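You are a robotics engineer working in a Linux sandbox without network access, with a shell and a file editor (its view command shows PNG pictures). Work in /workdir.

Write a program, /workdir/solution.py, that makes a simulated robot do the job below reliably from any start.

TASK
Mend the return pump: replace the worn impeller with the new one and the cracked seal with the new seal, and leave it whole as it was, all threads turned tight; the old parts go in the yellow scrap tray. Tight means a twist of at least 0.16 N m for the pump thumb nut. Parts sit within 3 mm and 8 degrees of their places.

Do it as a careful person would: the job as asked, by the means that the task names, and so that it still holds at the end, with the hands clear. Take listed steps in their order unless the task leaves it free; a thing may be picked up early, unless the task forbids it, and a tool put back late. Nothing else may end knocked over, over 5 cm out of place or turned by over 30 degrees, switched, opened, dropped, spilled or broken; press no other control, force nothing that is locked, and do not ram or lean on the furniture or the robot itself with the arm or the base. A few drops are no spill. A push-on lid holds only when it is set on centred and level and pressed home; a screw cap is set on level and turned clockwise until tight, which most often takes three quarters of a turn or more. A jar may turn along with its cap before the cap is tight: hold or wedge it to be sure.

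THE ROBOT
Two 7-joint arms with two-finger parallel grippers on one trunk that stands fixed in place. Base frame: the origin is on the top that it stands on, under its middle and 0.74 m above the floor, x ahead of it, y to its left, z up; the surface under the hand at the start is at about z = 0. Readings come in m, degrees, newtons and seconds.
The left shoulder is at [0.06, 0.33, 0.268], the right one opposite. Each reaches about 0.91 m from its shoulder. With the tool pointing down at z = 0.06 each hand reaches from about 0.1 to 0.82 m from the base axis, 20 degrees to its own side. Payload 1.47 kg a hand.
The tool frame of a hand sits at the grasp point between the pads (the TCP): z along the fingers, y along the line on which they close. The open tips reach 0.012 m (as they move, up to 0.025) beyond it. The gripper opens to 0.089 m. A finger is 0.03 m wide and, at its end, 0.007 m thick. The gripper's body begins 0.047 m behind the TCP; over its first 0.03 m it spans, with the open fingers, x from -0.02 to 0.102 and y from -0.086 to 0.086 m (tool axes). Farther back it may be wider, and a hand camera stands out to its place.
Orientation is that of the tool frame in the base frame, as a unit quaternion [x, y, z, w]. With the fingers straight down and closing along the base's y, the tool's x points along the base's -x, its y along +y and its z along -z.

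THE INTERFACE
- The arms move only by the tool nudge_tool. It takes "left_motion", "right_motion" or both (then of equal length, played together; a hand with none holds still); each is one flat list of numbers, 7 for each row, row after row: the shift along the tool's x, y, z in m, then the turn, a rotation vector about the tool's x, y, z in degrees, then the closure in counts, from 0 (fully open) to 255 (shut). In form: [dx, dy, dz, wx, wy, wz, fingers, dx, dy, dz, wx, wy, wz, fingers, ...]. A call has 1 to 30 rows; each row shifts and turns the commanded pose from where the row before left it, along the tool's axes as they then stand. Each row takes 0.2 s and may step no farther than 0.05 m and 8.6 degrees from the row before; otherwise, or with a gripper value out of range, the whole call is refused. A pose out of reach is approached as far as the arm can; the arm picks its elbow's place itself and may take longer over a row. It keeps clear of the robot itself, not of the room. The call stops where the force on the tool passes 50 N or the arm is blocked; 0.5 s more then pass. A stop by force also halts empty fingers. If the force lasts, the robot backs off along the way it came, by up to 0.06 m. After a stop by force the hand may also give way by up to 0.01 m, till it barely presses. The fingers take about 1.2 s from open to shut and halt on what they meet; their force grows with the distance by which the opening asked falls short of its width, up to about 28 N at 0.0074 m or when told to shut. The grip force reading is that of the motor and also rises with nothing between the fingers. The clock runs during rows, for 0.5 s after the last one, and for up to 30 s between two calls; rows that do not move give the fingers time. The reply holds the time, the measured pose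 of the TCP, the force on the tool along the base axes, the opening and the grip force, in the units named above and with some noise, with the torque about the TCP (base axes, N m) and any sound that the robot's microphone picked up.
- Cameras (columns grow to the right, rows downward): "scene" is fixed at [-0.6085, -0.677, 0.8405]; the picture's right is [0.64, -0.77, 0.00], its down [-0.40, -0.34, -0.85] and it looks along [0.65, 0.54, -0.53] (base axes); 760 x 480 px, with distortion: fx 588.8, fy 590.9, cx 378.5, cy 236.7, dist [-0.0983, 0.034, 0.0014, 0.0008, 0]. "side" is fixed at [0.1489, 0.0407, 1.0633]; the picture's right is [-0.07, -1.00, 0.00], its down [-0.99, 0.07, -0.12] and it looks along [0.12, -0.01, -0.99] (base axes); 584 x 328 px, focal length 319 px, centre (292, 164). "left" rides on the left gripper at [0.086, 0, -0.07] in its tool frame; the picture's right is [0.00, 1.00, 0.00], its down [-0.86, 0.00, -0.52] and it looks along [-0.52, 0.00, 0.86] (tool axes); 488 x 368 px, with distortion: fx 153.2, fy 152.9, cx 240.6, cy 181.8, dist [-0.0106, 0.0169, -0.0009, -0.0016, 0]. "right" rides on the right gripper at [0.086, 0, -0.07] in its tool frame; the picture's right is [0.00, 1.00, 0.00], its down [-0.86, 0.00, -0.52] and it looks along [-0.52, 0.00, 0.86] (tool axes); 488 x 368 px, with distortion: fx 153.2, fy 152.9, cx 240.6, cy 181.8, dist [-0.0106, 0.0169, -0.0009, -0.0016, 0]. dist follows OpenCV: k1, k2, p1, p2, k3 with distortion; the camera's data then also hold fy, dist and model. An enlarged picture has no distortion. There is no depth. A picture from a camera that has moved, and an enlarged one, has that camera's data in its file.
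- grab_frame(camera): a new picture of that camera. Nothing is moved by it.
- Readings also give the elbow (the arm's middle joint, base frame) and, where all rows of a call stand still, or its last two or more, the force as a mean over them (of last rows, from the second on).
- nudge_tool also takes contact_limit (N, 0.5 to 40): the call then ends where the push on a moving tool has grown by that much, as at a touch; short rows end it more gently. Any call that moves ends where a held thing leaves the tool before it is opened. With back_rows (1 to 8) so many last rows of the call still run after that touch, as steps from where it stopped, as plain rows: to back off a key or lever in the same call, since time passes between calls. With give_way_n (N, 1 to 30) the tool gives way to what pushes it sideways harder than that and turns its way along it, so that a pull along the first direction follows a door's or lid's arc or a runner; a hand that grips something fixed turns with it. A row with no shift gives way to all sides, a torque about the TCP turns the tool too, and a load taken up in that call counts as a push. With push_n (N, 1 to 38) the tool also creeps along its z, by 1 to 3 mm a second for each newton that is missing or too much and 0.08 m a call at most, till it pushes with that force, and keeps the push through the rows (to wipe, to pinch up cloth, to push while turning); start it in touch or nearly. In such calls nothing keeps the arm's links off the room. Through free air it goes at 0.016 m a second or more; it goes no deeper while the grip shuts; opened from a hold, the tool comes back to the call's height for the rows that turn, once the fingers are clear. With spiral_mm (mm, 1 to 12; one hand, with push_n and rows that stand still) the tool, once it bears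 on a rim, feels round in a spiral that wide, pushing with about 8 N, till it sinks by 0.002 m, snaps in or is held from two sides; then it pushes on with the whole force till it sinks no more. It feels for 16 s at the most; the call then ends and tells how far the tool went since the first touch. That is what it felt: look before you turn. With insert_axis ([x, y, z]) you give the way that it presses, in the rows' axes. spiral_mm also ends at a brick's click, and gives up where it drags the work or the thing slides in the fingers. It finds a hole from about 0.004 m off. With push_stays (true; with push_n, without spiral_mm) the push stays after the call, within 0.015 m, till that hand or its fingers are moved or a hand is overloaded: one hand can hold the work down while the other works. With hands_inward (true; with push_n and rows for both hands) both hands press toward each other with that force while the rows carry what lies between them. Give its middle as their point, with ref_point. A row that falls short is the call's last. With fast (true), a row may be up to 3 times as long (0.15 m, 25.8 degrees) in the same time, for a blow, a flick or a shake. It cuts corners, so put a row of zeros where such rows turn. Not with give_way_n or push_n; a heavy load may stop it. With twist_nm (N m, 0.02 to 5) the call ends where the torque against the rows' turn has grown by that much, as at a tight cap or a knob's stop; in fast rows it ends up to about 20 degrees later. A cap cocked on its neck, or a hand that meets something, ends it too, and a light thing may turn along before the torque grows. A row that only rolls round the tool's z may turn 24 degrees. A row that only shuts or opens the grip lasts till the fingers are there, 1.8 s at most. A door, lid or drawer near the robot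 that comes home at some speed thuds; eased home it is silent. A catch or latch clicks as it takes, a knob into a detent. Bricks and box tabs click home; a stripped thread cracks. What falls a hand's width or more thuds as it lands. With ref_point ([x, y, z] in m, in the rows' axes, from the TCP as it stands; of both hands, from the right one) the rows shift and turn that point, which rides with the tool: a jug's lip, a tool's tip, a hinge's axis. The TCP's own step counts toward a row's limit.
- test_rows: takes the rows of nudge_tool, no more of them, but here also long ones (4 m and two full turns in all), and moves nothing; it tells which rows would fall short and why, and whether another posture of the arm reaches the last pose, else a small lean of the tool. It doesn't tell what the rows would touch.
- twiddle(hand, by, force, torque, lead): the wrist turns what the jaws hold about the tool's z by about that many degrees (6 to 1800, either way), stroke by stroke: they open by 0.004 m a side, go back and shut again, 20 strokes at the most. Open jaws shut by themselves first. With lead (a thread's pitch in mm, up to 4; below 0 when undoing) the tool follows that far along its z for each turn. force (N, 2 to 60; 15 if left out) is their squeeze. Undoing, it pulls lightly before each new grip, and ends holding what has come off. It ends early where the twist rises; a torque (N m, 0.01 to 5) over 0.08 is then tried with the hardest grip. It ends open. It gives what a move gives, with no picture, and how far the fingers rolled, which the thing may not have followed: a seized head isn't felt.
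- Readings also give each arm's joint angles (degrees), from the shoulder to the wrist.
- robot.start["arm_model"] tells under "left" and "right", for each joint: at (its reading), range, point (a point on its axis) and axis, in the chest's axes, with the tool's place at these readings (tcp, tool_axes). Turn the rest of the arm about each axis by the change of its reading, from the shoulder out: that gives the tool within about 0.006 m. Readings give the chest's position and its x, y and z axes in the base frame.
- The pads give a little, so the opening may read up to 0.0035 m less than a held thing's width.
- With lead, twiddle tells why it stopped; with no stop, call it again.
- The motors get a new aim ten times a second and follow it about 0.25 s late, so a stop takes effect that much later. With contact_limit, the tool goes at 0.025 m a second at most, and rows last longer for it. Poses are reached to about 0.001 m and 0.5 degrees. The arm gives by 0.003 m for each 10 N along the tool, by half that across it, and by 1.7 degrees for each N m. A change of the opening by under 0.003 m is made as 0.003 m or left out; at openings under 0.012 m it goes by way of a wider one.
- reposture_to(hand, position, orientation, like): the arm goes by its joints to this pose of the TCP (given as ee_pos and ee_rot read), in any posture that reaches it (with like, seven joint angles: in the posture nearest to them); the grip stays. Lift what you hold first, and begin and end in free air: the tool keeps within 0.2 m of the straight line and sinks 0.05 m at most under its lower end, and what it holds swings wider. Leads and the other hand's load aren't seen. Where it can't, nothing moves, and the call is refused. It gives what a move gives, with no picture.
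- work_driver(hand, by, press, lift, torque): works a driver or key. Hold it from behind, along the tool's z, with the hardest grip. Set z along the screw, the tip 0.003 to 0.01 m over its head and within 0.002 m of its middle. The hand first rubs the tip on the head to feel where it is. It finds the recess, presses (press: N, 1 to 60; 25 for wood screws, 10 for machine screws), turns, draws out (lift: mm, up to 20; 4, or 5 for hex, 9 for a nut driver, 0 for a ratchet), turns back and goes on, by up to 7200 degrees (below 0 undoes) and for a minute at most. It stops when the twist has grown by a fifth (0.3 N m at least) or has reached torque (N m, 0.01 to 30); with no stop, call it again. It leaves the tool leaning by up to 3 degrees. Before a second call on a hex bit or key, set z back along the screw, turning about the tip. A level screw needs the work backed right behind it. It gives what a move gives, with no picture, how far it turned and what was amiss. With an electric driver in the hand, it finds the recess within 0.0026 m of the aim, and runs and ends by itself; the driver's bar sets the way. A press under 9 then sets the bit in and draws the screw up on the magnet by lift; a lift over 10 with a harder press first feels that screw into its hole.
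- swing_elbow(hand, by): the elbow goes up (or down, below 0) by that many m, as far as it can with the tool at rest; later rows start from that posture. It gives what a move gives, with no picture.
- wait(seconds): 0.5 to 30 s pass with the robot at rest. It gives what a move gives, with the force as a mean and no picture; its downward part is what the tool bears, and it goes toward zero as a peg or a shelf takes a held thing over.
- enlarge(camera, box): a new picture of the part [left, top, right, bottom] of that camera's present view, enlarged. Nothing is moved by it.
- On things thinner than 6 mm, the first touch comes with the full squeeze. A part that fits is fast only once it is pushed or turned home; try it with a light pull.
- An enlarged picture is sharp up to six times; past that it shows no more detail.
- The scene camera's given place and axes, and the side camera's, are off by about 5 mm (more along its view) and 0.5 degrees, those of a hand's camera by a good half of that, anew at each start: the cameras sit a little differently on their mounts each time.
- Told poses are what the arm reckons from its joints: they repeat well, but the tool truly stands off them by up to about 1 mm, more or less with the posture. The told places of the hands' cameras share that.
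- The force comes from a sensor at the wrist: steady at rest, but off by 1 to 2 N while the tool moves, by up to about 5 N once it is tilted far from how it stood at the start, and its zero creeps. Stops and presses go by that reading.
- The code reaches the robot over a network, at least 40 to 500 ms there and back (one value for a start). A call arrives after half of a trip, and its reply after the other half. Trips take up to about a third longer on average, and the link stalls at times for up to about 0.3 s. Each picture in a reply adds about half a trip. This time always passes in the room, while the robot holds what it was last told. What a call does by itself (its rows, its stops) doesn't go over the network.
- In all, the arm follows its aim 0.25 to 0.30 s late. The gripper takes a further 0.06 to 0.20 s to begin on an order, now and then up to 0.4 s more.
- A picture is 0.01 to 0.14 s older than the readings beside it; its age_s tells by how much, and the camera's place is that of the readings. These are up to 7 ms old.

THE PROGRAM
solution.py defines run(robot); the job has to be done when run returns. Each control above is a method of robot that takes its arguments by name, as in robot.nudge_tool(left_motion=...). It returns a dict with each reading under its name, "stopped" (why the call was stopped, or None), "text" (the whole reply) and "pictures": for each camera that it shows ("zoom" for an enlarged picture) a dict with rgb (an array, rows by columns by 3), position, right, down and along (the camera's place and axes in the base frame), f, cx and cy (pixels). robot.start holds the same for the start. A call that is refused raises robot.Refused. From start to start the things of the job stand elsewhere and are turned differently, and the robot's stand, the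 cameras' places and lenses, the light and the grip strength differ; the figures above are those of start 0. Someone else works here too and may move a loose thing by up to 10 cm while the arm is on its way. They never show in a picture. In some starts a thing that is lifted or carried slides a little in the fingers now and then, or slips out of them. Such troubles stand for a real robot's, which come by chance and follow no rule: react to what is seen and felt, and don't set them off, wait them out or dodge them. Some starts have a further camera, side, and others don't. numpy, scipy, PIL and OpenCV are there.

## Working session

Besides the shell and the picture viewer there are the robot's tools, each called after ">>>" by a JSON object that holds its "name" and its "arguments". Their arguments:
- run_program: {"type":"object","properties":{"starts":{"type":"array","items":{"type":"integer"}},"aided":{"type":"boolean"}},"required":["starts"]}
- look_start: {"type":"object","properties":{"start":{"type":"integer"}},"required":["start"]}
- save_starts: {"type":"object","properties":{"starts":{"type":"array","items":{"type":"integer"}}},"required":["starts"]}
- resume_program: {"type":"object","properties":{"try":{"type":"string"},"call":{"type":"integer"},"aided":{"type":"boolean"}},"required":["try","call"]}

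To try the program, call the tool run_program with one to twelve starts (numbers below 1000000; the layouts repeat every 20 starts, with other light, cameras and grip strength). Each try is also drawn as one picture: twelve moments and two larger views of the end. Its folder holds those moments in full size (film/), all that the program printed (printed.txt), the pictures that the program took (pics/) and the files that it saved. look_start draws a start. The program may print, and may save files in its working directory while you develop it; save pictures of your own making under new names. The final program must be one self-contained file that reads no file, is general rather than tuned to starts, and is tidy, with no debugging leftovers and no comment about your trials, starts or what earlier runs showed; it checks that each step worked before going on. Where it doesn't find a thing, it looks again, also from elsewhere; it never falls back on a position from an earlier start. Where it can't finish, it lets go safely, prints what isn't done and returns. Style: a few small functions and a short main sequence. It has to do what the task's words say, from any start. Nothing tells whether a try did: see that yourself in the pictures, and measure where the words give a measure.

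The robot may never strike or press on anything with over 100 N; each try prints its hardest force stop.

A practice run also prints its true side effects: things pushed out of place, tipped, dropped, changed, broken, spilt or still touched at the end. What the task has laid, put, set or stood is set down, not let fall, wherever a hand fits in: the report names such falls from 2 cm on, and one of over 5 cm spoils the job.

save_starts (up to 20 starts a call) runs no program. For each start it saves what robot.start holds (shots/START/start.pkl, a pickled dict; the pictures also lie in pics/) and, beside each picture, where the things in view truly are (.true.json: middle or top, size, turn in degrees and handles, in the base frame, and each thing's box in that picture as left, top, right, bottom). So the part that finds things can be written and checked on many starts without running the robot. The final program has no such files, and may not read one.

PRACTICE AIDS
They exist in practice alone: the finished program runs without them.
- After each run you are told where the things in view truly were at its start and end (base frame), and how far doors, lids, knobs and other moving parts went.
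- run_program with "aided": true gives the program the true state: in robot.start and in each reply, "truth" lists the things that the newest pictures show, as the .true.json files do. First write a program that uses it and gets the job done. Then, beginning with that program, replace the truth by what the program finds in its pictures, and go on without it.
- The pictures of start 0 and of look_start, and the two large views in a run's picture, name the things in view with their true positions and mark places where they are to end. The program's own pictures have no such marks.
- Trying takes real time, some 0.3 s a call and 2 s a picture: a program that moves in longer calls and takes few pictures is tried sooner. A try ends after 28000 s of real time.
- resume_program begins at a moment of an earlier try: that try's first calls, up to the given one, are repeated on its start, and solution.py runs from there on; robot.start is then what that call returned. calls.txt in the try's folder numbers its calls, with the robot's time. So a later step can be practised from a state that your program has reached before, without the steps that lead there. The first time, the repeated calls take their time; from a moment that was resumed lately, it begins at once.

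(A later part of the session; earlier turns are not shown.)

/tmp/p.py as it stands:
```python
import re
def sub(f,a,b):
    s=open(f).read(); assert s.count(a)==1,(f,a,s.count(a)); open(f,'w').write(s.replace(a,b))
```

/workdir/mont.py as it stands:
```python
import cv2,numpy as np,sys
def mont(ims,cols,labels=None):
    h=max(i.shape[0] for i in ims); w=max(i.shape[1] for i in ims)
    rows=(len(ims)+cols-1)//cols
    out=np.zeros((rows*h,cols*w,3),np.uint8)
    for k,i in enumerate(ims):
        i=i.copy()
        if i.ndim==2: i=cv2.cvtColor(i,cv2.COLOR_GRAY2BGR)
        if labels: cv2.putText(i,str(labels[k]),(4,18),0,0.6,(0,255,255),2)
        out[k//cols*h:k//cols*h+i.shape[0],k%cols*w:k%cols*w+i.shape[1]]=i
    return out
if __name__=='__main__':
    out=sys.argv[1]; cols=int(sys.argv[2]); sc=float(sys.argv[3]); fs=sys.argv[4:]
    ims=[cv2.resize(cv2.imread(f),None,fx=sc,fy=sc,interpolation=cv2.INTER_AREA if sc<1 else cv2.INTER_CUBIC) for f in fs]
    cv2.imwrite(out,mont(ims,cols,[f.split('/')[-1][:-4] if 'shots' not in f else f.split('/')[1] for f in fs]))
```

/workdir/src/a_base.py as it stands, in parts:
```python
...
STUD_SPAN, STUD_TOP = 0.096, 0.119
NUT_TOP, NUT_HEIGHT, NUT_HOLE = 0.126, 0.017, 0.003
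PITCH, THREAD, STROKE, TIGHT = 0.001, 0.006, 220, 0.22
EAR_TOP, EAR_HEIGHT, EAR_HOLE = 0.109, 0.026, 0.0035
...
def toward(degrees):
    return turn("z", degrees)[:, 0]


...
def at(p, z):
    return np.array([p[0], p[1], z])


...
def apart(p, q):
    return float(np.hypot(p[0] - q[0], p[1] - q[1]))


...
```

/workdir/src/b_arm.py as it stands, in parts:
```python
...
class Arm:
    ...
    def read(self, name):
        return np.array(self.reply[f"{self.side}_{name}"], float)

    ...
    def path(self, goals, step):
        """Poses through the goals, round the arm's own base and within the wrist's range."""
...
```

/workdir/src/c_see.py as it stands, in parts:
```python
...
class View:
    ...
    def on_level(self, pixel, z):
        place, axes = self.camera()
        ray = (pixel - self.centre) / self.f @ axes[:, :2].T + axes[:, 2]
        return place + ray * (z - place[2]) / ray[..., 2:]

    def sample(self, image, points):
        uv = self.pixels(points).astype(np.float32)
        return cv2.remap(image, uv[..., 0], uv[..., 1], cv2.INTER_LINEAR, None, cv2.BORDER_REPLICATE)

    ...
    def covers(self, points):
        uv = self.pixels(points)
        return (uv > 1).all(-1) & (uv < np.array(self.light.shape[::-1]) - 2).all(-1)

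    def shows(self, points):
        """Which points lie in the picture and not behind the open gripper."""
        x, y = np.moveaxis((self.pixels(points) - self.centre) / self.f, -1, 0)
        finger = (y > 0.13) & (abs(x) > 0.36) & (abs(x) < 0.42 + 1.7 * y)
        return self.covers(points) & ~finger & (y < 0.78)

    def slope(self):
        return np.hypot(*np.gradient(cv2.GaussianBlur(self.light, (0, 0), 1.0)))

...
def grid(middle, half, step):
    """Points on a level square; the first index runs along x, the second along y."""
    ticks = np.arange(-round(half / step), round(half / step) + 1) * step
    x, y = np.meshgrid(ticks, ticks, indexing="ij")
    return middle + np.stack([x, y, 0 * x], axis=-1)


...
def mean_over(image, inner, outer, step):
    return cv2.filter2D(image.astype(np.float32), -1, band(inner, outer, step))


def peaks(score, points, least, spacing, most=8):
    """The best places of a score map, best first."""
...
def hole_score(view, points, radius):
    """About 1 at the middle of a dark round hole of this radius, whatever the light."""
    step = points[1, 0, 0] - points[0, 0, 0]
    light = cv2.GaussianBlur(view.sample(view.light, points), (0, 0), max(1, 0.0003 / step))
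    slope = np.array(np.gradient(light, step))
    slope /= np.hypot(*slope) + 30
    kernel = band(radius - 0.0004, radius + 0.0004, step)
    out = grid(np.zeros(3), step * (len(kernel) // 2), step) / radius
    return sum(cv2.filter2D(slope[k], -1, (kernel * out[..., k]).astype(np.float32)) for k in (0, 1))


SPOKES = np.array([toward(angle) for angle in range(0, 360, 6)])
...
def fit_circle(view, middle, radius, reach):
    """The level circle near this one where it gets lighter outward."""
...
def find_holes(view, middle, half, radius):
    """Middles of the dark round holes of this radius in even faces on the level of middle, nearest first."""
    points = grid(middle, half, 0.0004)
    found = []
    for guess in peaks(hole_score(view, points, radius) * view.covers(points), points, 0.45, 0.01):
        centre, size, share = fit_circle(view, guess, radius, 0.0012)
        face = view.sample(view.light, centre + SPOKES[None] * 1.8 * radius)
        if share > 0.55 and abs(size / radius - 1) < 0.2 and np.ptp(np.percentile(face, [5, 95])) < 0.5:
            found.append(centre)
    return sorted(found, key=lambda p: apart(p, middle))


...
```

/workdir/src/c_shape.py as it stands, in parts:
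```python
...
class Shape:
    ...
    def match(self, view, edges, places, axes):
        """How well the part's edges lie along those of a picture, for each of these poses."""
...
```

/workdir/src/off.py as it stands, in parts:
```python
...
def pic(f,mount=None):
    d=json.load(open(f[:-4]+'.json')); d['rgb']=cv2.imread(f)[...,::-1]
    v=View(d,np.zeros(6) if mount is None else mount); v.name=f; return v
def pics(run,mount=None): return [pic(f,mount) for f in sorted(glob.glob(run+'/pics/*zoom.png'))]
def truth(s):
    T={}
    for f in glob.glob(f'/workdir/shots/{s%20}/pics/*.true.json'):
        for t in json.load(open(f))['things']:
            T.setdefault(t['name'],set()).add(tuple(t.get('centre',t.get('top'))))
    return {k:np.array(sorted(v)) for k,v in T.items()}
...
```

>>> {"name": "run_program", "arguments": {"starts": [0,1,3,5,8,10,12,13,15,19], "aided": true}}

```text
start 0: the program ran to its end; ended at 829 s after 552 calls; force stops 0; side effects: none; picture: runs/032_start0/film.png
truly, at the start (base frame, m): new seal middle [0.273, -0.354, 0.02], turned -78.0 degrees; new impeller middle [0.27, -0.054, 0.026], turned -58.0 degrees; pump cover middle [0.197, -0.03, 0.108], turned -90.0 degrees; pump thumb nut middle [0.21, 0.018, 0.118], turned -90.0 degrees; pump thumb nut middle [0.21, -0.078, 0.118], turned -90.0 degrees; svc scrap top [0.188, 0.192, 0.004], turned -54.0 degrees; pump leaflet middle [0.561, 0.042, 0.133], turned -99.0 degrees; spares board middle [0.264, -0.315, 0.016], turned -78.0 degrees
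truly, at the end (base frame, m): new seal middle [0.211, -0.03, 0.081], turned -157.0 degrees; new impeller middle [0.21, -0.029, 0.07], turned -102.0 degrees; pump cover middle [0.197, -0.03, 0.108], turned -89.0 degrees; pump thumb nut middle [0.21, 0.018, 0.118], turned -58.0 degrees; pump thumb nut middle [0.21, -0.078, 0.118], turned -61.0 degrees; worn impeller middle [0.165, 0.226, 0.03], turned -135.0 degrees; cracked seal middle [0.211, 0.162, 0.007], turned -59.0 degrees; svc scrap top [0.188, 0.192, 0.004], turned -54.0 degrees
The pump is mended.

start 1: the program ran to its end; ended at 880 s after 553 calls; force stops 0; side effects: none; picture: runs/032_start1/film.png
truly, at the start (base frame, m): new seal middle [0.309, -0.259, 0.02], turned -97.0 degrees; new impeller middle [0.35, 0.09, 0.026], turned 89.0 degrees; pump cover middle [0.197, 0.07, 0.108], turned -90.0 degrees; pump thumb nut middle [0.21, 0.118, 0.118], turned -90.0 degrees; pump thumb nut middle [0.21, 0.022, 0.118], turned -90.0 degrees; svc scrap top [0.276, 0.318, 0.004], turned -128.0 degrees; pump leaflet middle [0.573, -0.006, 0.133], turned -95.0 degrees; yellow scrap tray middle [0.276, 0.318, 0.015], turned -128.0 degrees; spares board middle [0.313, -0.219, 0.016], turned -97.0 degrees
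truly, at the end (base frame, m): new seal middle [0.21, 0.069, 0.081], turned -176.0 degrees; new impeller middle [0.211, 0.07, 0.07], turned 149.0 degrees; pump cover middle [0.197, 0.07, 0.108], turned -90.0 degrees; pump thumb nut middle [0.21, 0.118, 0.118], turned 80.0 degrees; pump thumb nut middle [0.21, 0.022, 0.118], turned -58.0 degrees; worn impeller middle [0.305, 0.351, 0.03], turned -104.0 degrees; cracked seal middle [0.257, 0.287, 0.007], turned -95.0 degrees; svc scrap top [0.277, 0.318, 0.004], turned -128.0 degrees
The pump is mended.

start 3: the program ran to its end; ended at 1064 s after 649 calls; force stops 0; side effects: none; picture: runs/032_start3/film.png
truly, at the start (base frame, m): new seal middle [0.331, -0.176, 0.02], turned -94.0 degrees; new impeller middle [0.195, -0.223, 0.026], turned 57.0 degrees; pump cover middle [0.197, 0.07, 0.108], turned -90.0 degrees; pump thumb nut middle [0.21, 0.118, 0.118], turned -90.0 degrees; pump thumb nut middle [0.21, 0.022, 0.118], turned -90.0 degrees; svc scrap top [0.393, 0.332, 0.004], turned -100.0 degrees; pump leaflet middle [0.584, -0.003, 0.133], turned -102.0 degrees; spares board middle [0.333, -0.136, 0.016], turned -94.0 degrees; yellow scrap tray middle [0.393, 0.332, 0.015], turned -100.0 degrees
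truly, at the end (base frame, m): new seal middle [0.21, 0.071, 0.081], turned -67.0 degrees; new impeller middle [0.21, 0.07, 0.07], turned 72.0 degrees; pump cover middle [0.197, 0.07, 0.108], turned -90.0 degrees; pump thumb nut middle [0.21, 0.118, 0.118], turned -45.0 degrees; pump thumb nut middle [0.415, 0.234, 0.011], turned 115.0 degrees; worn impeller middle [0.403, 0.365, 0.03], turned 15.0 degrees; cracked seal middle [0.384, 0.293, 0.007], turned 60.0 degrees; svc scrap top [0.392, 0.332, 0.004], turned -100.0 degrees
Trouble: the pump, the spares or the tray are not to be seen
Trouble: the right arm did not get through: stopped in row 6 (right hand): the held thing left the tool; the commanded pose is now the measured one
Trouble: the thumb nut is not in the fingers
Trouble: something is in the way over the thumb nut
Trouble: something is in the way over the thumb nut
Trouble: something is in the way of the fingers at the thumb nut
Trouble: something is in the way of the fingers at the thumb nut
Not done: tighten the second nut

start 5: the program ran to its end; ended at 847 s after 545 calls; force stops 0; side effects: none; picture: runs/032_start5/film.png
truly, at the start (base frame, m): new seal middle [0.211, -0.133, 0.02], turned -64.0 degrees; new impeller middle [0.199, -0.278, 0.026], turned 124.0 degrees; pump cover middle [0.147, 0.12, 0.108], turned -90.0 degrees; pump thumb nut middle [0.16, 0.168, 0.118], turned -90.0 degrees; pump thumb nut middle [0.16, 0.072, 0.118], turned -90.0 degrees; svc scrap top [0.276, 0.325, 0.004], turned -101.0 degrees; yellow scrap tray middle [0.276, 0.325, 0.015], turned -101.0 degrees; pump leaflet middle [0.499, -0.001, 0.133], turned -100.0 degrees; spares board middle [0.193, -0.097, 0.016], turned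 -64.0 degrees
truly, at the end (base frame, m): new seal middle [0.16, 0.12, 0.081], turned 25.0 degrees; new impeller middle [0.16, 0.12, 0.07], turned 50.0 degrees; pump cover middle [0.147, 0.121, 0.108], turned -90.0 degrees; pump thumb nut middle [0.16, 0.168, 0.118], turned -72.0 degrees; pump thumb nut middle [0.16, 0.072, 0.118], turned -60.0 degrees; worn impeller middle [0.286, 0.348, 0.02], turned -103.0 degrees; cracked seal middle [0.274, 0.287, 0.007], turned -135.0 degrees; svc scrap top [0.276, 0.326, 0.004], turned -101.0 degrees
The pump is mended.

start 8: the program ran to its end; ended at 861 s after 540 calls; force stops 0; side effects: none; picture: runs/032_start8/film.png
truly, at the start (base frame, m): new seal middle [0.265, -0.296, 0.02], turned -70.0 degrees; new impeller middle [0.275, -0.44, 0.026], turned 136.0 degrees; pump cover middle [0.147, -0.08, 0.108], turned -90.0 degrees; pump thumb nut middle [0.16, -0.032, 0.118], turned -90.0 degrees; pump thumb nut middle [0.16, -0.128, 0.118], turned -90.0 degrees; cracked seal middle [0.16, -0.08, 0.081], turned -90.0 degrees; svc scrap top [0.217, 0.097, 0.004], turned -102.0 degrees; pump leaflet middle [0.452, -0.002, 0.133], turned -85.0 degrees; spares board middle [0.251, -0.258, 0.016], turned -70.0 degrees; yellow scrap tray middle [0.217, 0.097, 0.015], turned -102.0 degrees
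truly, at the end (base frame, m): new seal middle [0.16, -0.081, 0.081], turned -134.0 degrees; new impeller middle [0.16, -0.08, 0.07], turned -117.0 degrees; pump cover middle [0.148, -0.08, 0.108], turned -90.0 degrees; pump thumb nut middle [0.16, -0.032, 0.118], turned -45.0 degrees; pump thumb nut middle [0.16, -0.128, 0.118], turned -67.0 degrees; worn impeller middle [0.221, 0.135, 0.03], turned -76.0 degrees; cracked seal middle [0.209, 0.06, 0.007], turned -136.0 degrees; svc scrap top [0.217, 0.097, 0.004], turned -102.0 degrees
The pump is mended.

start 10: the program ran to its end; ended at 1102 s after 600 calls; force stops 0; side effects: none; picture: runs/032_start10/film.png
truly, at the start (base frame, m): new seal middle [0.342, -0.32, 0.02], turned -90.0 degrees; new impeller middle [0.082, -0.178, 0.026], turned 83.0 degrees; pump cover middle [0.197, -0.03, 0.108], turned -90.0 degrees; pump thumb nut middle [0.21, 0.018, 0.118], turned -90.0 degrees; pump thumb nut middle [0.21, -0.078, 0.118], turned -90.0 degrees; svc scrap top [0.229, 0.282, 0.004], turned -74.0 degrees; pump leaflet middle [0.569, -0.036, 0.133], turned -71.0 degrees; spares board middle [0.342, -0.28, 0.016], turned -90.0 degrees; yellow scrap tray middle [0.229, 0.282, 0.015], turned -74.0 degrees
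truly, at the end (base frame, m): new seal middle [0.21, -0.029, 0.081], turned -45.0 degrees; new impeller middle [0.211, -0.03, 0.07], turned -7.0 degrees; pump cover middle [0.197, -0.03, 0.108], turned -90.0 degrees; pump thumb nut middle [0.21, 0.018, 0.118], turned -44.0 degrees; pump thumb nut middle [0.21, -0.078, 0.118], turned -64.0 degrees; worn impeller middle [0.221, 0.325, 0.03], turned -91.0 degrees; cracked seal middle [0.241, 0.246, 0.007], turned -70.0 degrees; svc scrap top [0.229, 0.282, 0.004], turned -74.0 degrees
Trouble: the right arm did not get through: stopped in row 3 (right hand): the held thing left the tool; the commanded pose is now the measured one
Trouble: the thumb nut is not in the fingers
The pump is mended.

start 12: the program ran to its end; ended at 889 s after 571 calls; force stops 0; side effects: none; picture: runs/032_start12/film.png
truly, at the start (base frame, m): new seal middle [0.343, -0.27, 0.02], turned -102.0 degrees; new impeller middle [0.159, -0.256, 0.026], turned 7.0 degrees; pump cover middle [0.197, -0.08, 0.108], turned -90.0 degrees; pump thumb nut middle [0.21, -0.032, 0.118], turned -90.0 degrees; pump thumb nut middle [0.21, -0.128, 0.118], turned -90.0 degrees; svc scrap top [0.205, 0.204, 0.004], turned -126.0 degrees; spares board middle [0.351, -0.231, 0.016], turned -102.0 degrees; pump leaflet middle [0.575, -0.084, 0.133], turned -79.0 degrees
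truly, at the end (base frame, m): new seal middle [0.211, -0.081, 0.081], turned -177.0 degrees; new impeller middle [0.21, -0.08, 0.07], turned -83.0 degrees; pump cover middle [0.197, -0.08, 0.108], turned -90.0 degrees; pump thumb nut middle [0.21, -0.032, 0.118], turned -56.0 degrees; pump thumb nut middle [0.21, -0.128, 0.118], turned -44.0 degrees; worn impeller middle [0.23, 0.238, 0.03], turned -120.0 degrees; cracked seal middle [0.183, 0.175, 0.007], turned -92.0 degrees; svc scrap top [0.205, 0.205, 0.004], turned -126.0 degrees
Trouble: the right arm did not get through: stopped in row 2 (right hand): the held thing left the tool; the commanded pose is now the measured one
The pump is mended.

start 13: the program ran to its end; ended at 1035 s after 699 calls; force stops 0; side effects: none; picture: runs/032_start13/film.png
truly, at the start (base frame, m): new seal middle [0.359, -0.089, 0.02], turned -151.0 degrees; new impeller middle [0.456, -0.12, 0.015], turned -131.0 degrees; pump cover middle [0.57, 0.103, 0.108], turned -180.0 degrees; pump thumb nut middle [0.618, 0.09, 0.118], turned -180.0 degrees; pump thumb nut middle [0.522, 0.09, 0.118], turned -180.0 degrees; svc scrap top [0.808, 0.067, 0.004], turned 149.0 degrees; spares board middle [0.394, -0.07, 0.016], turned -151.0 degrees; pump leaflet middle [0.651, -0.27, 0.133], turned -178.0 degrees
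truly, at the end (base frame, m): new seal middle [0.57, 0.09, 0.08], turned -87.0 degrees; new impeller middle [0.57, 0.09, 0.07], turned -42.0 degrees; pump cover middle [0.571, 0.103, 0.108], turned -180.0 degrees; pump thumb nut middle [0.618, 0.09, 0.118], turned -141.0 degrees; pump thumb nut middle [0.522, 0.09, 0.118], turned -144.0 degrees; worn impeller middle [0.823, 0.055, 0.02], turned 175.0 degrees; cracked seal middle [0.771, 0.088, 0.007], turned 126.0 degrees; svc scrap top [0.807, 0.067, 0.004], turned 149.0 degrees
Trouble: the left arm did not get through: stopped in row 2 (left hand): the held thing left the tool; the commanded pose is now the measured one
Trouble: the new impeller is not to be seen where it was
The pump is mended.

start 15: the program ran to its end; ended at 1159 s after 715 calls; force stops 0; side effects: none; picture: runs/032_start15/film.png
truly, at the start (base frame, m): new seal middle [0.331, -0.084, 0.02], turned -88.0 degrees; new impeller middle [0.115, -0.194, 0.026], turned -176.0 degrees; pump cover middle [0.197, 0.17, 0.108], turned -90.0 degrees; pump thumb nut middle [0.21, 0.218, 0.118], turned -90.0 degrees; pump thumb nut middle [0.21, 0.122, 0.118], turned -90.0 degrees; svc scrap top [0.345, 0.375, 0.004], turned -104.0 degrees; pump leaflet middle [0.543, 0.238, 0.133], turned -93.0 degrees; yellow scrap tray middle [0.345, 0.375, 0.015], turned -104.0 degrees; spares board middle [0.33, -0.044, 0.016], turned -88.0 degrees
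truly, at the end (base frame, m): new seal middle [0.209, 0.17, 0.081], turned -46.0 degrees; new impeller middle [0.21, 0.169, 0.07], turned 109.0 degrees; pump cover middle [0.197, 0.17, 0.108], turned -91.0 degrees; pump thumb nut middle [0.21, 0.218, 0.118], turned 89.0 degrees; pump thumb nut middle [0.21, 0.122, 0.118], turned -11.0 degrees; worn impeller middle [0.363, 0.411, 0.03], turned 1.0 degrees; cracked seal middle [0.34, 0.338, 0.007], turned -70.0 degrees; svc scrap top [0.345, 0.375, 0.004], turned -104.0 degrees
Trouble: the right arm did not get through: stopped in row 4 (right hand): the held thing left the tool; the commanded pose is now the measured one
Trouble: the thumb nut is not in the fingers
Trouble: the left arm did not get through: stopped in row 7 (left hand): the held thing left the tool; the commanded pose is now the measured one
Trouble: the thumb nut is not in the fingers
The pump is mended.

start 19: the program ran to its end; ended at 678 s after 423 calls; force stops 0; side effects: none; picture: runs/032_start19/film.png
truly, at the start (base frame, m): new seal middle [0.388, -0.307, 0.02], turned -68.0 degrees; new impeller middle [0.094, -0.165, 0.026], turned -28.0 degrees; pump cover middle [0.197, -0.03, 0.108], turned -90.0 degrees; pump thumb nut middle [0.21, 0.018, 0.118], turned -90.0 degrees; pump thumb nut middle [0.21, -0.078, 0.118], turned -90.0 degrees; svc scrap top [0.264, 0.265, 0.004], turned -93.0 degrees; pump leaflet middle [0.547, 0.083, 0.133], turned -102.0 degrees; spares board middle [0.373, -0.27, 0.016], turned -68.0 degrees; yellow scrap tray middle [0.264, 0.265, 0.015], turned -93.0 degrees
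truly, at the end (base frame, m): new seal middle [0.21, -0.031, 0.081], turned -11.0 degrees; new impeller middle [0.094, -0.165, 0.026], turned -28.0 degrees; pump cover middle [0.227, -0.225, 0.025], turned -150.0 degrees; pump thumb nut middle [0.346, 0.028, 0.009], turned 162.0 degrees; pump thumb nut middle [0.346, -0.092, 0.009], turned -163.0 degrees; worn impeller middle [0.269, 0.307, 0.03], turned -105.0 degrees; cracked seal middle [0.263, 0.227, 0.007], turned -86.0 degrees; svc scrap top [0.264, 0.265, 0.004], turned -93.0 degrees
Trouble: the new seal is not down in its place
Trouble: something is in the way of the fingers at the new seal
Trouble: something is in the way of the fingers at the new seal
Trouble: something is in the way of the fingers at the new seal
Trouble: something is in the way of the fingers at the new seal
Not done: fit the new seal, fit the new impeller, fit the cover, tighten the first nut, tighten the second nut
```

```bash
cd /workdir; echo == 3; grep "^#" runs/032_start3/log.txt | cut -c1-230 | head -8;  sed -n '/STEP tighten the second/,$p' runs/032_start3/log.txt | grep "^#\|T pump thumb" | cut -c1-230 | head -50; echo == 19; sed -n '/STEP fit the new seal/,$p' runs/032_start19/log.txt | grep "^#\|T new seal" | cut -c1-230 | head -22
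```

```text
== 3
# STEP find the pump and the spares after call 0
# found [array([ 0.33 , -0.176,  0.02 ]), array([ 0.194, -0.224,  0.04 ]), array([0.398, 0.332, 0.015])] None
# found [array([ 0.33 , -0.176,  0.02 ]), array([ 0.194, -0.224,  0.04 ]), array([0.394, 0.336, 0.015])] None
# TROUBLE the pump, the spares or the tray are not to be seen
# STEP find the pump and the spares after call 56
# found [array([ 0.33 , -0.176,  0.02 ]), array([ 0.194, -0.224,  0.04 ]), array([0.398, 0.332, 0.015])] [[0.21057218 0.11680166 0.126     ]
# calibrated left 4 [ -0.3  -2.6  -1.2  -3.    0.5   0.5 209.7 117.6 208.9  21.6] 0.9
# calibrated right 5 [ -0.1  -1.5   1.9   0.1   0.6   0.6 211.  117.5 210.6  21.5] 1.4
# STEP tighten the second nut after call 497
# plan thumb nut right 1.77 tests 2 [([0.347, 0.136, 0.031], 28, 0, 0, 0.05), ([0.211, 0.021, 0.14], -23, 0, 0, 1.72)]
# sight thumb nut 0.03 [ 0.2 -0.2  0. ]
# sight thumb nut 0.03 [-0.1  0.4  0. ]
   T pump thumb nut [0.347, 0.135, 0.009] 169.0 0
   T pump thumb nut [0.347, 0.136, 0.02] 169.0 0
   T pump thumb nut [0.21, 0.118, 0.118] -45.0 0
   T pump thumb nut [0.347, 0.136, 0.055] 169.0 0
   T pump thumb nut [0.347, 0.136, 0.105] 169.0 0
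   T pump thumb nut [0.346, 0.136, 0.178] 169.0 0
   T pump thumb nut [0.21, 0.118, 0.118] -45.0 0
   T pump thumb nut [0.414, 0.234, 0.011] 118.0 51
# TROUBLE the right arm did not get through: stopped in row 6 (right hand): the held thing left the tool; the commanded pose is now the measured one
   T pump thumb nut [0.415, 0.235, 0.011] 113.0 51
# STEP tighten the second nut after call 518
# fit thumb nut guess [0.306 0.102 0.008] 3 score 0.33 [0.276 0.094 0.021] 72
# fit thumb nut guess [0.414 0.232 0.008] 3 score 0.59 [0.413 0.234 0.014] 51
# plan thumb nut right 5.17 tests 2 [([0.423, 0.228, 0.031], -103, 30, 51, 2.99), ([0.361, 0.069, 0.028], -5, 21, 0, 0.27)]
# TROUBLE something is in the way over the thumb nut
# STEP tighten the second nut after call 565
# fit thumb nut guess [0.413 0.234 0.014] 3 score 0.61 [0.413 0.234 0.014] 48
# plan thumb nut right 4.94 tests 2 [([0.423, 0.228, 0.031], -101, 30, 48, 2.95), ([0.363, 0.067, 0.029], 23, 18, 0, 0.24)]
# TROUBLE something is in the way over the thumb nut
# STEP tighten the second nut after call 590
# fit thumb nut guess [0.413 0.234 0.014] 3 score 0.59 [0.413 0.234 0.014] 49
# plan thumb nut right 4.84 tests 2 [([0.422, 0.228, 0.031], -99, 30, 49, 2.9), ([0.363, 0.067, 0.029], 22, 19, 0, 0.25)]
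# TROUBLE something is in the way of the fingers at the thumb nut
# STEP tighten the second nut after call 619
# fit thumb nut guess [0.413 0.234 0.014] 3 score 0.60 [0.413 0.234 0.014] 52
# plan thumb nut left 5.42 tests 2 [([0.419, 0.23, 0.033], 17, 15, 52, 3.55), ([0.358, 0.075, 0.026], 74, 37, 0, 0.43)]
   T pump thumb nut [0.415, 0.234, 0.011] 115.0 54
# TROUBLE something is in the way of the fingers at the thumb nut
   T pump thumb nut [0.21, 0.118, 0.118] -45.0 0
# STEP tighten the second nut after call 647
# wall 953
== 19
# STEP fit the new seal after call 287
# plan new seal right 1.63 tests 2 [([0.402, -0.333, 0.044], -35, 7, 0, 0.0), ([0.234, -0.031, 0.104], -35, 7, 0, 1.55)]
# sight new seal 0.03 [-2.   3.9 -0.3]
# sight new seal 0.03 [-0.  -0.2 -0.3]
   T new seal [0.388, -0.307, 0.019] -68.0 0
   T new seal [0.389, -0.308, 0.02] -69.0 3
   T new seal [0.389, -0.307, 0.032] -69.0 3
   T new seal [0.389, -0.307, 0.067] -69.0 3
   T new seal [0.388, -0.308, 0.117] -69.0 3
   T new seal [0.388, -0.307, 0.176] -69.0 3
   T new seal [0.21, -0.03, 0.175] -9.0 4
   T new seal [0.21, -0.031, 0.1] -9.0 4
# held new seal None
   T new seal [0.211, -0.031, 0.089] -9.0 4
   T new seal [0.211, -0.031, 0.09] -9.0 4
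   T new seal [0.21, -0.031, 0.09] -9.0 4
   T new seal [0.21, -0.031, 0.082] -8.0 4
# seal touch 0.0019
   T new seal [0.21, -0.031, 0.081] -11.0 0
# seal press -0.0009
# sight new seal 0.008 [ 0.  -2.1 -1.9]
# TROUBLE the new seal is not down in its place
```

```bash
cd /workdir; for s in 0 1 3 5 8 10 12 13 15 19; do echo $s $(grep -h "^# outlet" runs/032_start$s/log.txt | cut -c10-33) "|" $(grep -h "^# in tray" runs/032_start$s/log.txt | awk '{print $NF}') "|" $(grep -h "^# held new seal\|^# seal\|sight new seal 0.008" runs/032_start$s/log.txt | cut -c3- | sed 's/new seal//' ) ; done; grep -h "0.008 \|^# home" runs/032_start*/log.txt | grep "^#" | grep -v seal | sort | cut -c3-60 | paste - - - | column -t -s$'\t'
```

```text
0 [0.26290068 0.24675855] | 0.0 0.7 0.0 0.81 | held [-1.4 2.5 -3.7] seal touch 0.0039 seal press -0.0008 sight 0.008 [ 0.2 0.1 -0.9]
1 [0.2616606 0.2780729] 89 | 0.0 0.9 0.0 0.73 | held [-0.1 3.6 -3.9] seal touch 0.0046 seal press -0.0006 sight 0.008 [ 0. -0.1 -0.9]
3 [0.27154678 0.25163242] | 0.0 0.81 0.0 0.84 | held [-0.5 -2.2 0.2] seal touch 0.0005 seal press -0.0009 sight 0.008 [0.5 0.1 0.1]
5 [0.24754593 0.2371818 ] | 0.0 0.91 0.0 0.82 | held [ 1.5 -1.5 -3.9] seal touch 0.0036 seal press -0.0008 sight 0.008 [-0.3 -0.7 -0.9]
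8 [0.28948918 0.26949656] | 0.0 0.83 0.0 0.91 | held [-0.1 1.9 1. ] seal touch 0.0003 seal press -0.0008 sight 0.008 [ 0.1 0.2 -0.8]
10 [0.3040211 0.2841732] -9 | 0.0 0.84 0.0 0.96 | held [ 0.1 -1.5 1.2] seal touch 0.0001 seal press -0.0012 sight 0.008 [ 0.3 -0.6 -1.6]
12 [0.2576652 0.27179217] | 0.0 0.93 0.0 0.0 0.97 | held None seal touch 0.0024 seal press -0.0009 sight 0.008 [ 1.2 -0.2 0.3]
13 [0.29560944 0.2710119 ] | 0.0 0.36 0.0 0.0 0.36 | held None seal touch 0.0016 seal press -0.0009 sight 0.008 [-1.5 0.1 -2. ]
15 [0.27483562 0.2559713 ] | 0.0 0.91 0.0 0.89 | held None seal touch 0.0019 seal press -0.001 sight 0.008 [-0.7 -0.6 -1.2]
19 [0.29726213 0.27846244] | 0.0 0.85 0.0 0.97 | held None seal touch 0.0019 seal press -0.0009 sight 0.008 [ 0. -2.1 -1.9]bash: column: command not found
```

```bash
cd /workdir; sed -n 1,75p runs/032_start3/log.txt | grep -v "   T" | cut -c1-130 | grep -v "^.* nud\|test" | head -52 | awk '{printf "%s | ", $0; if (NR%2==0) print ""}'; ls runs/032_start3/pics/*zoom.png | sed -n '1,16p' | xargs python3 mont.py /tmp/m.png 4 0.6
```

```text
# STEP find the pump and the spares after call 0 | 1 rep l t 3.5 [0.4956, 0.1268, 0.8502] F [0.2, -0.3, 0.8] gap 0.089 0.0 q [32, -2, -6, 46, -1, 66, 0]   | 
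3 rep r t 7.1 [0.4201, -0.0, 0.3395] F [-0.3, 0.1, -0.4] gap 0.089 0.0 q [40, 2, 3, 96, 0, 82, -47]   | 4 pic right | 
5 rep r t 9.6 [0.1994, 0.1202, 0.3399] F [0.0, 0.0, -0.2] gap 0.089 0.1 q [53, -1, 20, 100, 0, 82, -118]   | 6 pic right | 
7 rep r t 13.0 [0.4953, -0.1273, 0.8497] F [-0.6, 0.5, -0.8] gap 0.089 0.0 q [26, -2, -1, 46, 0, 66, 0]   | 9 rep l t 16.5 [0.4207, 0.0007, 0.3398] F [0.0, -0.1, -0.2] gap 0.089 0.1 q [38, 2, 5, 96, 0, 82, -48]   | 
10 pic left | 11 rep l t 19.0 [0.1999, -0.1198, 0.3399] F [-0.2, -0.2, 0.1] gap 0.089 0.1 q [51, -2, 21, 100, 0, 82, -118]   | 
12 pic left | 13 rep l t 23.6 [0.4948, 0.127, 0.8499] F [-0.2, -0.2, 0.8] gap 0.089 0.1 q [24, -3, 1, 47, 0, 66, 0]   | 
14 rep r t 25.9 [0.21, 0.068, 0.3399] F [-0.2, 0.3, 0.0] gap 0.089 0.0 q [70, -10, 0, 110, 0, 81, 0]   | 15 pic right | 
16 rep r t 29.4 [0.2985, -0.6, 0.3401] F [-0.4, 0.2, -0.1] gap 0.089 0.0 q [-49, -23, 0, 121, 0, 82, 0]   | 17 pic right | 
18 rep r t 32.1 [0.495, -0.1259, 0.8503] F [-0.2, 0.7, -0.3] gap 0.089 0.1 q [20, -2, 4, 46, 0, 66, 0]   | 19 rep l t 33.7 [0.6018, 0.039, 0.3387] F [-0.1, 0.0, -0.7] gap 0.089 0.1 q [26, 33, 3, 54, -2, 94, 1]   | 
20 pic left | 21 rep l t 36.4 [0.4979, 0.0405, 0.3398] F [0.0, 0.0, 0.0] gap 0.089 0.1 q [32, 9, 2, 87, 0, 83, 0]   | 
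22 pic left | 23 rep l t 39.2 [0.496, 0.1259, 0.8489] F [-0.1, -0.1, 1.0] gap 0.089 0.1 q [25, -3, 0, 47, 0, 66, 0]   | 
24 rep r t 41.7 [0.3936, -0.4642, 0.3398] F [-0.1, 0.2, 0.2] gap 0.089 0.1 q [-22, -23, 0, 121, 0, 82, 0]   | 25 pic right | 
# found [array([ 0.33 , -0.176,  0.02 ]), array([ 0.194, -0.224,  0.04 ]), array([0.398, 0.332, 0.015])] None | 27 rep r t 46.0 [0.3507, 0.1189, 0.3397] F [-0.1, 0.2, 0.1] gap 0.089 0.1 q [56, 12, 1, 84, 0, 84, 28]   | 
28 pic right | 29 rep r t 50.8 [0.5002, -0.0997, 0.34] F [-0.1, 0.0, 0.2] gap 0.089 0.1 q [31, 4, -3, 94, 0, 82, -123]   | 
30 pic right | 31 rep r t 53.3 [0.3005, 0.0493, 0.3401] F [-0.2, 0.0, 0.2] gap 0.089 0.0 q [56, -6, 2, 105, 0, 81, -142]   | 
32 pic right | 33 rep r t 58.0 [0.4948, -0.1266, 0.8498] F [-0.3, 0.7, -0.2] gap 0.089 0.1 q [32, -2, -7, 46, -1, 66, 0]   | 
35 rep l t 62.0 [0.351, -0.1198, 0.3408] F [-0.2, 0.1, 0.1] gap 0.089 0.0 q [55, 12, 2, 84, -1, 84, 28]   | 36 pic left | 
37 rep l t 66.8 [0.4999, 0.0994, 0.3396] F [-0.2, 0.2, -0.1] gap 0.089 0.1 q [30, 4, -2, 94, 0, 82, -123]   | 38 pic left | 
39 rep l t 69.3 [0.3009, -0.0499, 0.3405] F [-0.3, 0.1, 0.1] gap 0.089 0.0 q [56, -6, 1, 105, 0, 81, -142]   | 40 pic left | 
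41 rep l t 74.5 [0.4949, 0.1275, 0.85] F [-0.3, -0.2, 0.8] gap 0.089 0.0 q [33, -2, -7, 46, -1, 66, 0]   | 42 rep r t 77.4 [0.2143, 0.072, 0.3409] F [-0.3, 0.1, 0.4] gap 0.089 0.0 q [66, -9, 3, 109, 1, 81, 0]   | 
43 pic right | 44 rep r t 80.6 [0.4943, -0.1267, 0.8497] F [-0.4, 0.6, -0.2] gap 0.089 0.0 q [41, -3, -14, 47, -2, 66, 1]   | 
45 rep l t 83.7 [0.0787, -0.0297, 0.3398] F [-0.2, 0.3, 0.0] gap 0.089 0.0 q [84, -23, 2, 121, 1, 82, -1]   | 46 pic left | 
47 rep l t 87.2 [0.4945, 0.1261, 0.85] F [-0.3, 0.0, 0.9] gap 0.089 0.1 q [32, -2, -7, 46, -1, 66, 1]   | 48 rep r t 90.2 [0.1029, 0.0362, 0.3398] F [-0.4, -0.1, 0.2] gap 0.089 0.2 q [81, -21, 2, 120, 1, 82, -1]   | 
49 pic right | 50 rep r t 92.9 [0.4961, -0.1277, 0.85] F [-0.5, 0.7, -0.5] gap 0.089 0.0 q [32, -2, -6, 46, 0, 66, 0]   | 
51 rep l t 94.5 [0.5968, 0.0392, 0.3388] F [-0.6, 0.0, -0.3] gap 0.089 0.1 q [30, 31, -3, 56, 2, 93, -1]   | 52 pic left | 
53 rep l t 96.5 [0.493, 0.1277, 0.8515] F [-0.5, 0.2, 1.0] gap 0.089 0.1 q [28, -3, -2, 46, -1, 66, 0]   | 54 rep r t 98.8 [0.4382, -0.4677, 0.3397] F [0.1, -0.3, -0.1] gap 0.089 0.1 q [-19, -15, -1, 114, 0, 81, 0]   | 
```

View /tmp/m.png

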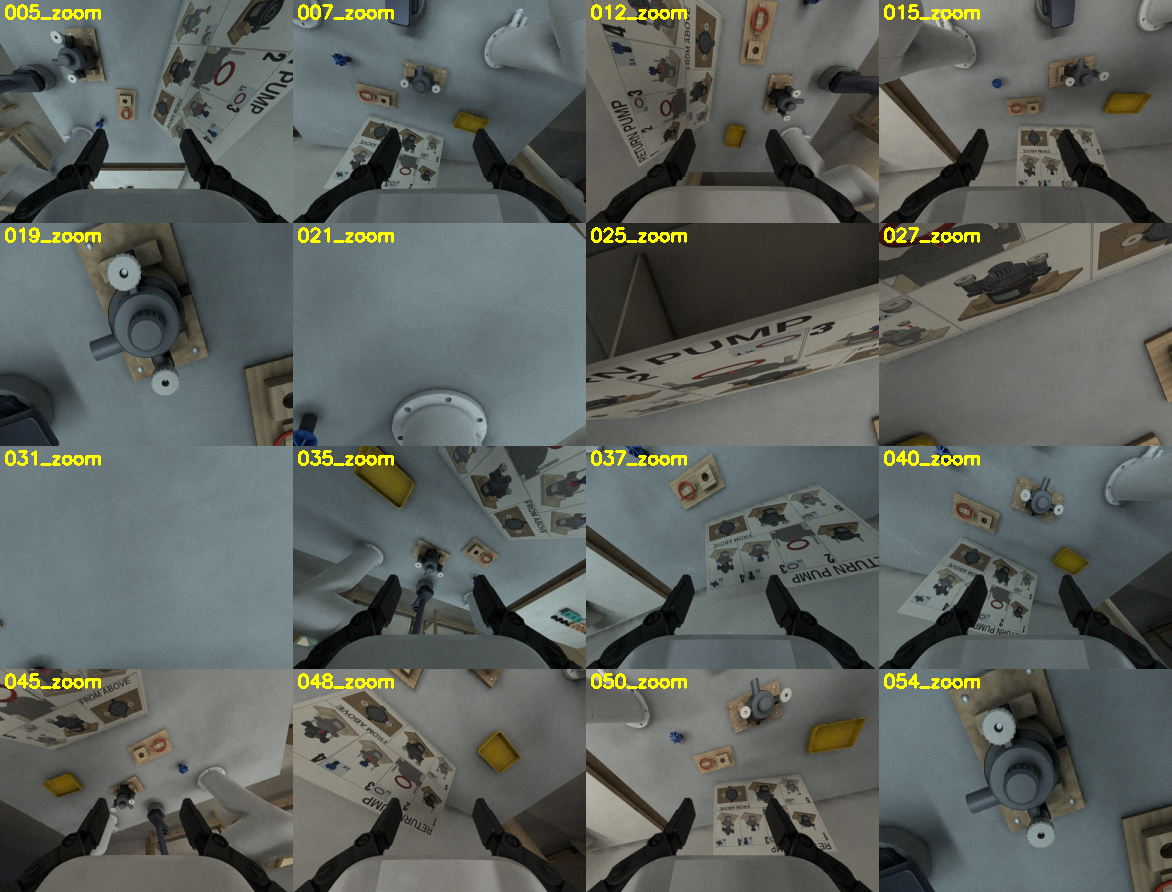

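```bash
cd /workdir; cat > /tmp/d.py <<'E'
exec(open('/workdir/src/off.py').read())
import sys
for f,g in (('019',(0.21,0.068)),('054',(0.214,0.072))):
    v=pic(f'runs/032_start3/pics/{f}_zoom.png'); m=at(g,NUT_TOP)
    points=grid(m,0.08,0.0004)
    sc=hole_score(v,points,NUT_HOLE)*v.covers(points)
    for guess in peaks(sc,points,0.3,0.01):
        c,size,share=fit_circle(v,guess,NUT_HOLE,0.0012)
        face=v.sample(v.light,c+SPOKES[None]*1.8*NUT_HOLE)
        i=np.unravel_index(np.argmin(np.linalg.norm(points-guess,axis=-1)),sc.shape)
        print(f,guess.round(3),sc[i].round(2),round(size*1000,2),round(share,2),np.ptp(np.percentile(face,[5,95])).round(2))
im=cv2.imread('runs/032_start3/pics/019_zoom.png'); print(im.shape)
cv2.imwrite('/tmp/m.png',np.hstack([cv2.resize(im[40:130,160:250],None,fx=4,fy=4),cv2.resize(im[220:310,230:320],None,fx=4,fy=4)]))
E
python3 /tmp/d.py
```

```text
019 [0.21  0.02  0.126] 0.93 3.41 0.95 0.06
019 [0.22  0.045 0.126] 0.82 3.31 0.53 1.58
019 [0.248 0.09  0.126] 0.77 3.37 0.45 1.23
019 [0.222 0.106 0.126] 0.75 3.07 0.52 2.09
019 [0.226 0.075 0.126] 0.72 3.06 0.52 0.75
019 [0.236 0.112 0.126] 0.71 2.83 0.47 1.02
019 [0.221 0.128 0.126] 0.69 2.96 0.47 1.22
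019 [0.242 0.082 0.126] 0.69 3.1 0.37 1.29
054 [0.21  0.02  0.126] 0.93 3.37 0.93 0.06
054 [0.222 0.045 0.126] 0.78 2.88 0.43 1.62
054 [0.222 0.106 0.126] 0.76 2.69 0.4 2.21
054 [0.249 0.092 0.126] 0.76 2.75 0.43 1.27
054 [0.226 0.074 0.126] 0.72 3.28 0.6 0.85
054 [0.228 0.114 0.126] 0.72 2.77 0.48 2.14
054 [0.239 0.113 0.126] 0.69 2.74 0.48 1.07
054 [0.207 0.101 0.126] 0.69 3.24 0.45 1.09
(372, 488, 3)
```

View /tmp/m.png

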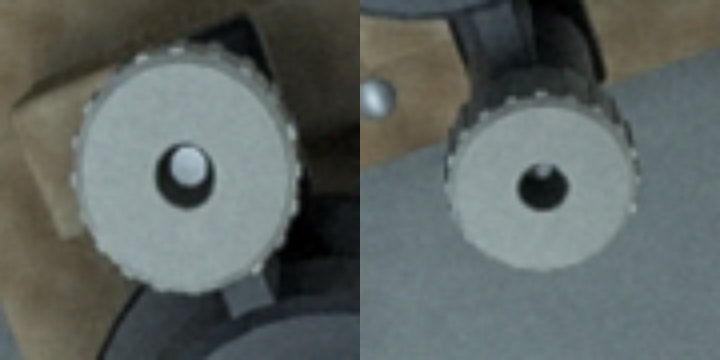

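```bash
cd /workdir; sed -i 's/peaks(sc,points,0.3,0.01)/peaks(sc,points,0.3,0.01,60)/; s/^        print(f,/        if np.ptp(np.percentile(face,[5,95]))<0.5: print(f,/' /tmp/d.py; python3 /tmp/d.py
```

```text
019 [0.21  0.02  0.126] 0.93 3.41 0.95 0.06
019 [0.211 0.117 0.126] 0.68 3.44 0.98 0.04
019 [0.164 0.063 0.126] 0.66 3.22 0.48 0.42
019 [0.186 0.062 0.126] 0.61 2.93 0.43 0.4
019 [0.197 0.034 0.126] 0.58 2.99 0.63 0.36
019 [0.174 0.062 0.126] 0.55 2.87 0.43 0.46
019 [0.192 0.122 0.126] 0.52 2.77 0.5 0.32
019 [0.23  0.132 0.126] 0.52 2.9 0.45 0.47
019 [0.254 0.039 0.126] 0.52 2.61 0.47 0.48
019 [0.255 0.056 0.126] 0.5 2.95 0.4 0.4
019 [0.256 0.067 0.126] 0.45 2.81 0.45 0.36
019 [0.224 0.062 0.126] 0.45 2.89 0.43 0.44
019 [ 0.277 -0.004  0.126] 0.44 3.23 0.35 0.34
019 [0.23  0.051 0.126] 0.44 3.08 0.53 0.29
019 [0.182 0.044 0.126] 0.41 2.86 0.43 0.17
019 [0.256 0.12  0.126] 0.4 2.93 0.4 0.48
019 [0.199 0.048 0.126] 0.39 2.93 0.45 0.34
019 [0.196 0.015 0.126] 0.39 2.58 0.43 0.3
019 [0.197 0.068 0.126] 0.37 3.21 0.32 0.44
019 [0.198 0.142 0.126] 0.37 2.9 0.45 0.29
019 [0.244 0.035 0.126] 0.37 2.64 0.5 0.44
019 [0.182 0.108 0.126] 0.37 2.9 0.58 0.14
019 [0.188 0.136 0.126] 0.35 2.86 0.43 0.13
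019 [0.23  0.035 0.126] 0.35 3.27 0.57 0.14
019 [0.183 0.146 0.126] 0.33 3.16 0.48 0.16
054 [0.21  0.02  0.126] 0.93 3.37 0.93 0.06
054 [0.165 0.063 0.126] 0.63 3.26 0.47 0.43
054 [0.186 0.063 0.126] 0.58 2.88 0.55 0.43
054 [0.211 0.117 0.126] 0.58 3.45 0.88 0.06
054 [ 0.278 -0.005  0.126] 0.53 2.65 0.57 0.32
054 [0.231 0.133 0.126] 0.52 2.84 0.55 0.43
054 [0.175 0.062 0.126] 0.52 2.65 0.47 0.45
054 [0.257 0.06  0.126] 0.52 2.46 0.42 0.43
054 [0.256 0.038 0.126] 0.5 3.07 0.43 0.47
054 [0.22  0.058 0.126] 0.47 2.77 0.42 0.45
054 [0.197 0.071 0.126] 0.46 2.76 0.32 0.47
054 [0.2   0.144 0.126] 0.44 3.0 0.47 0.28
054 [0.193 0.123 0.126] 0.43 2.54 0.43 0.3
054 [0.232 0.053 0.126] 0.42 3.27 0.43 0.32
054 [0.191 0.042 0.126] 0.42 3.31 0.53 0.32
054 [0.23  0.038 0.126] 0.41 3.0 0.6 0.19
054 [0.257 0.071 0.126] 0.4 2.7 0.35 0.49
054 [0.214 0.15  0.126] 0.4 3.29 0.45 0.44
054 [0.235 0.148 0.126] 0.39 2.61 0.45 0.17
054 [0.187 0.148 0.126] 0.38 3.42 0.35 0.17
054 [0.25  0.029 0.126] 0.37 3.15 0.33 0.15
054 [0.188 0.138 0.126] 0.36 3.13 0.48 0.15
054 [0.217 0.007 0.126] 0.35 2.92 0.43 0.3
054 [0.2   0.009 0.126] 0.34 2.72 0.55 0.29
(372, 488, 3)
```

```bash
cd /workdir; python3 - <<'E'
import sys; sys.path.insert(0,'/tmp')
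from p import sub
f='src/c_see.py'
sub(f,'''    """About 1 at the middle of a dark round hole of this radius, whatever the light."""''','''    """About 1 at the middle of a dark round hole of this radius in an even face, whatever the light."""''')
sub(f,'''    return sum(cv2.filter2D(slope[k], -1, (kernel * out[..., k]).astype(np.float32)) for k in (0, 1))
''','''    mean, square = (mean_over(image, 1.5 * radius, 2 * radius, step) for image in (light, light ** 2))
    rim = sum(cv2.filter2D(slope[k], -1, (kernel * out[..., k]).astype(np.float32)) for k in (0, 1))
    return rim - 1.5 * np.sqrt(abs(square - mean ** 2))
''')
sub(f,'points, 0.45, 0.01):','points, 0.3, 0.01):')
sub('src/a_base.py','0.126, 0.017, 0.003\n','0.126, 0.017, 0.0033\n')
E
cat > src/o_holes.py <<'E'
exec(open('/workdir/src/off.py').read())
import re
def rows(v,m,half,r):
    points=grid(m,half,0.0004); sc=hole_score(v,points,r)*v.covers(points); out=[]
    for guess in peaks(sc,points,0.15,0.01):
        c,size,share=fit_circle(v,guess,r,0.0012)
        face=v.sample(v.light,c+SPOKES[None]*1.8*r)
        i=np.unravel_index(np.argmin(np.linalg.norm(points-guess,axis=-1)),sc.shape)
        out.append((c,sc[i],size/r,share,np.ptp(np.percentile(face,[5,95]))))
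    return out
T={'stud':[],'ear':[],'nut':[]}; J={'stud':[],'ear':[],'nut':[]}
for run in sorted(glob.glob(sys.argv[1])):
    V=pics(run); L=open(run+'/log.txt').read().split('\n'); k=-1; studs=truth(int(run.split('start')[1]))['pump thumb nut']; last={}; phase=0
    for n,l in enumerate(L):
        m=re.match(r'   T (.*) (\[.*\]) (\S+) (\S+)',l)
        if m: last.setdefault(m[1],[]).append((np.array(json.loads(m[2])),float(m[3])))
        if 'STEP undo the first' in l: phase=1
        if re.match(r'\d+ pic',l): 
            k+=1; v=V[k]
            if phase==0 and v.f>300 and v.shows(at(studs.mean(0),0.126)):
                kind,true,R='stud',studs,rows(v,at(studs.mean(0),0.126),0.075,NUT_HOLE)
            else: continue
        elif l.startswith('# sight cover'):
            c,y=last['pump cover'][-1]; o=c+0.013*toward(y+90); true=np.array([o+s*0.048*toward(y) for s in (1,-1)])
            kind,R='ear',rows(v,at(o,0.026),0.078,EAR_HOLE)
        elif l.startswith('# sight thumb nut'):
            z=0.126 if '0.008' in l[:25] else 0.017; c=v.on_level(np.array([244,184.]),z)
            true=[min((p for p,_ in last['pump thumb nut'][-6:]+[(s,0) for s in studs]),key=lambda p:apart(p,c))]; kind,R='nut',rows(v,at(true[0],z),0.03,NUT_HOLE)
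        else: continue
        for t in true:
            hit=[r for r in R if apart(r[0],t)<0.007]
            if hit: T[kind].append(hit[0][1:])
            else: print('miss',kind,v.name)
        J[kind]+=[r[1:] for r in R if min(apart(r[0],t) for t in true)>0.007 and r[3]>0.5 and abs(r[2]-1)<0.2 and r[4]<0.5]
np.set_printoptions(precision=2,suppress=True)
for k in T:
    a=np.array(T[k]); print(k,len(a),'min',a.min(0),'5%',np.percentile(a,5,0),'max',a.max(0)); print(' junk',len(J[k]),np.array(sorted(J[k])[-4:]).tolist() and np.array(sorted(J[k])[-4:]))
E
python3 src/o_holes.py 'runs/032_*'
```

```text
miss stud runs/032_start13/pics/025_zoom.png
miss stud runs/032_start3/pics/058_zoom.png
miss stud runs/032_start3/pics/058_zoom.png
miss stud runs/032_start3/pics/062_zoom.png
miss stud runs/032_start5/pics/032_zoom.png
stud 223 min [0.27 0.87 0.43 0.01] 5% [0.77 0.96 0.89 0.02] max [0.96 1.1  1.   0.65]
 junk 139 [[0.53 1.2  0.57 0.47]
 [0.57 0.92 1.   0.37]
 [0.69 0.9  1.   0.38]
 [0.95 1.03 1.   0.04]]
ear 56 min [0.92 0.96 0.95 0.02] 5% [0.92 0.97 1.   0.03] max [0.97 1.1  1.   0.14]
 junk 20 [[0.44 0.97 0.55 0.3 ]
 [0.46 1.09 0.57 0.33]
 [0.47 1.03 0.53 0.3 ]
 [0.48 1.04 0.58 0.4 ]]
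nut 74 min [0.75 0.99 0.93 0.01] 5% [0.86 1.   0.99 0.02] max [0.97 1.05 1.   0.37]
 junk 24 [[0.22 0.96 0.57 0.22]
 [0.22 0.99 0.52 0.16]
 [0.23 0.86 0.53 0.39]
 [0.44 1.01 0.52 0.42]]
```

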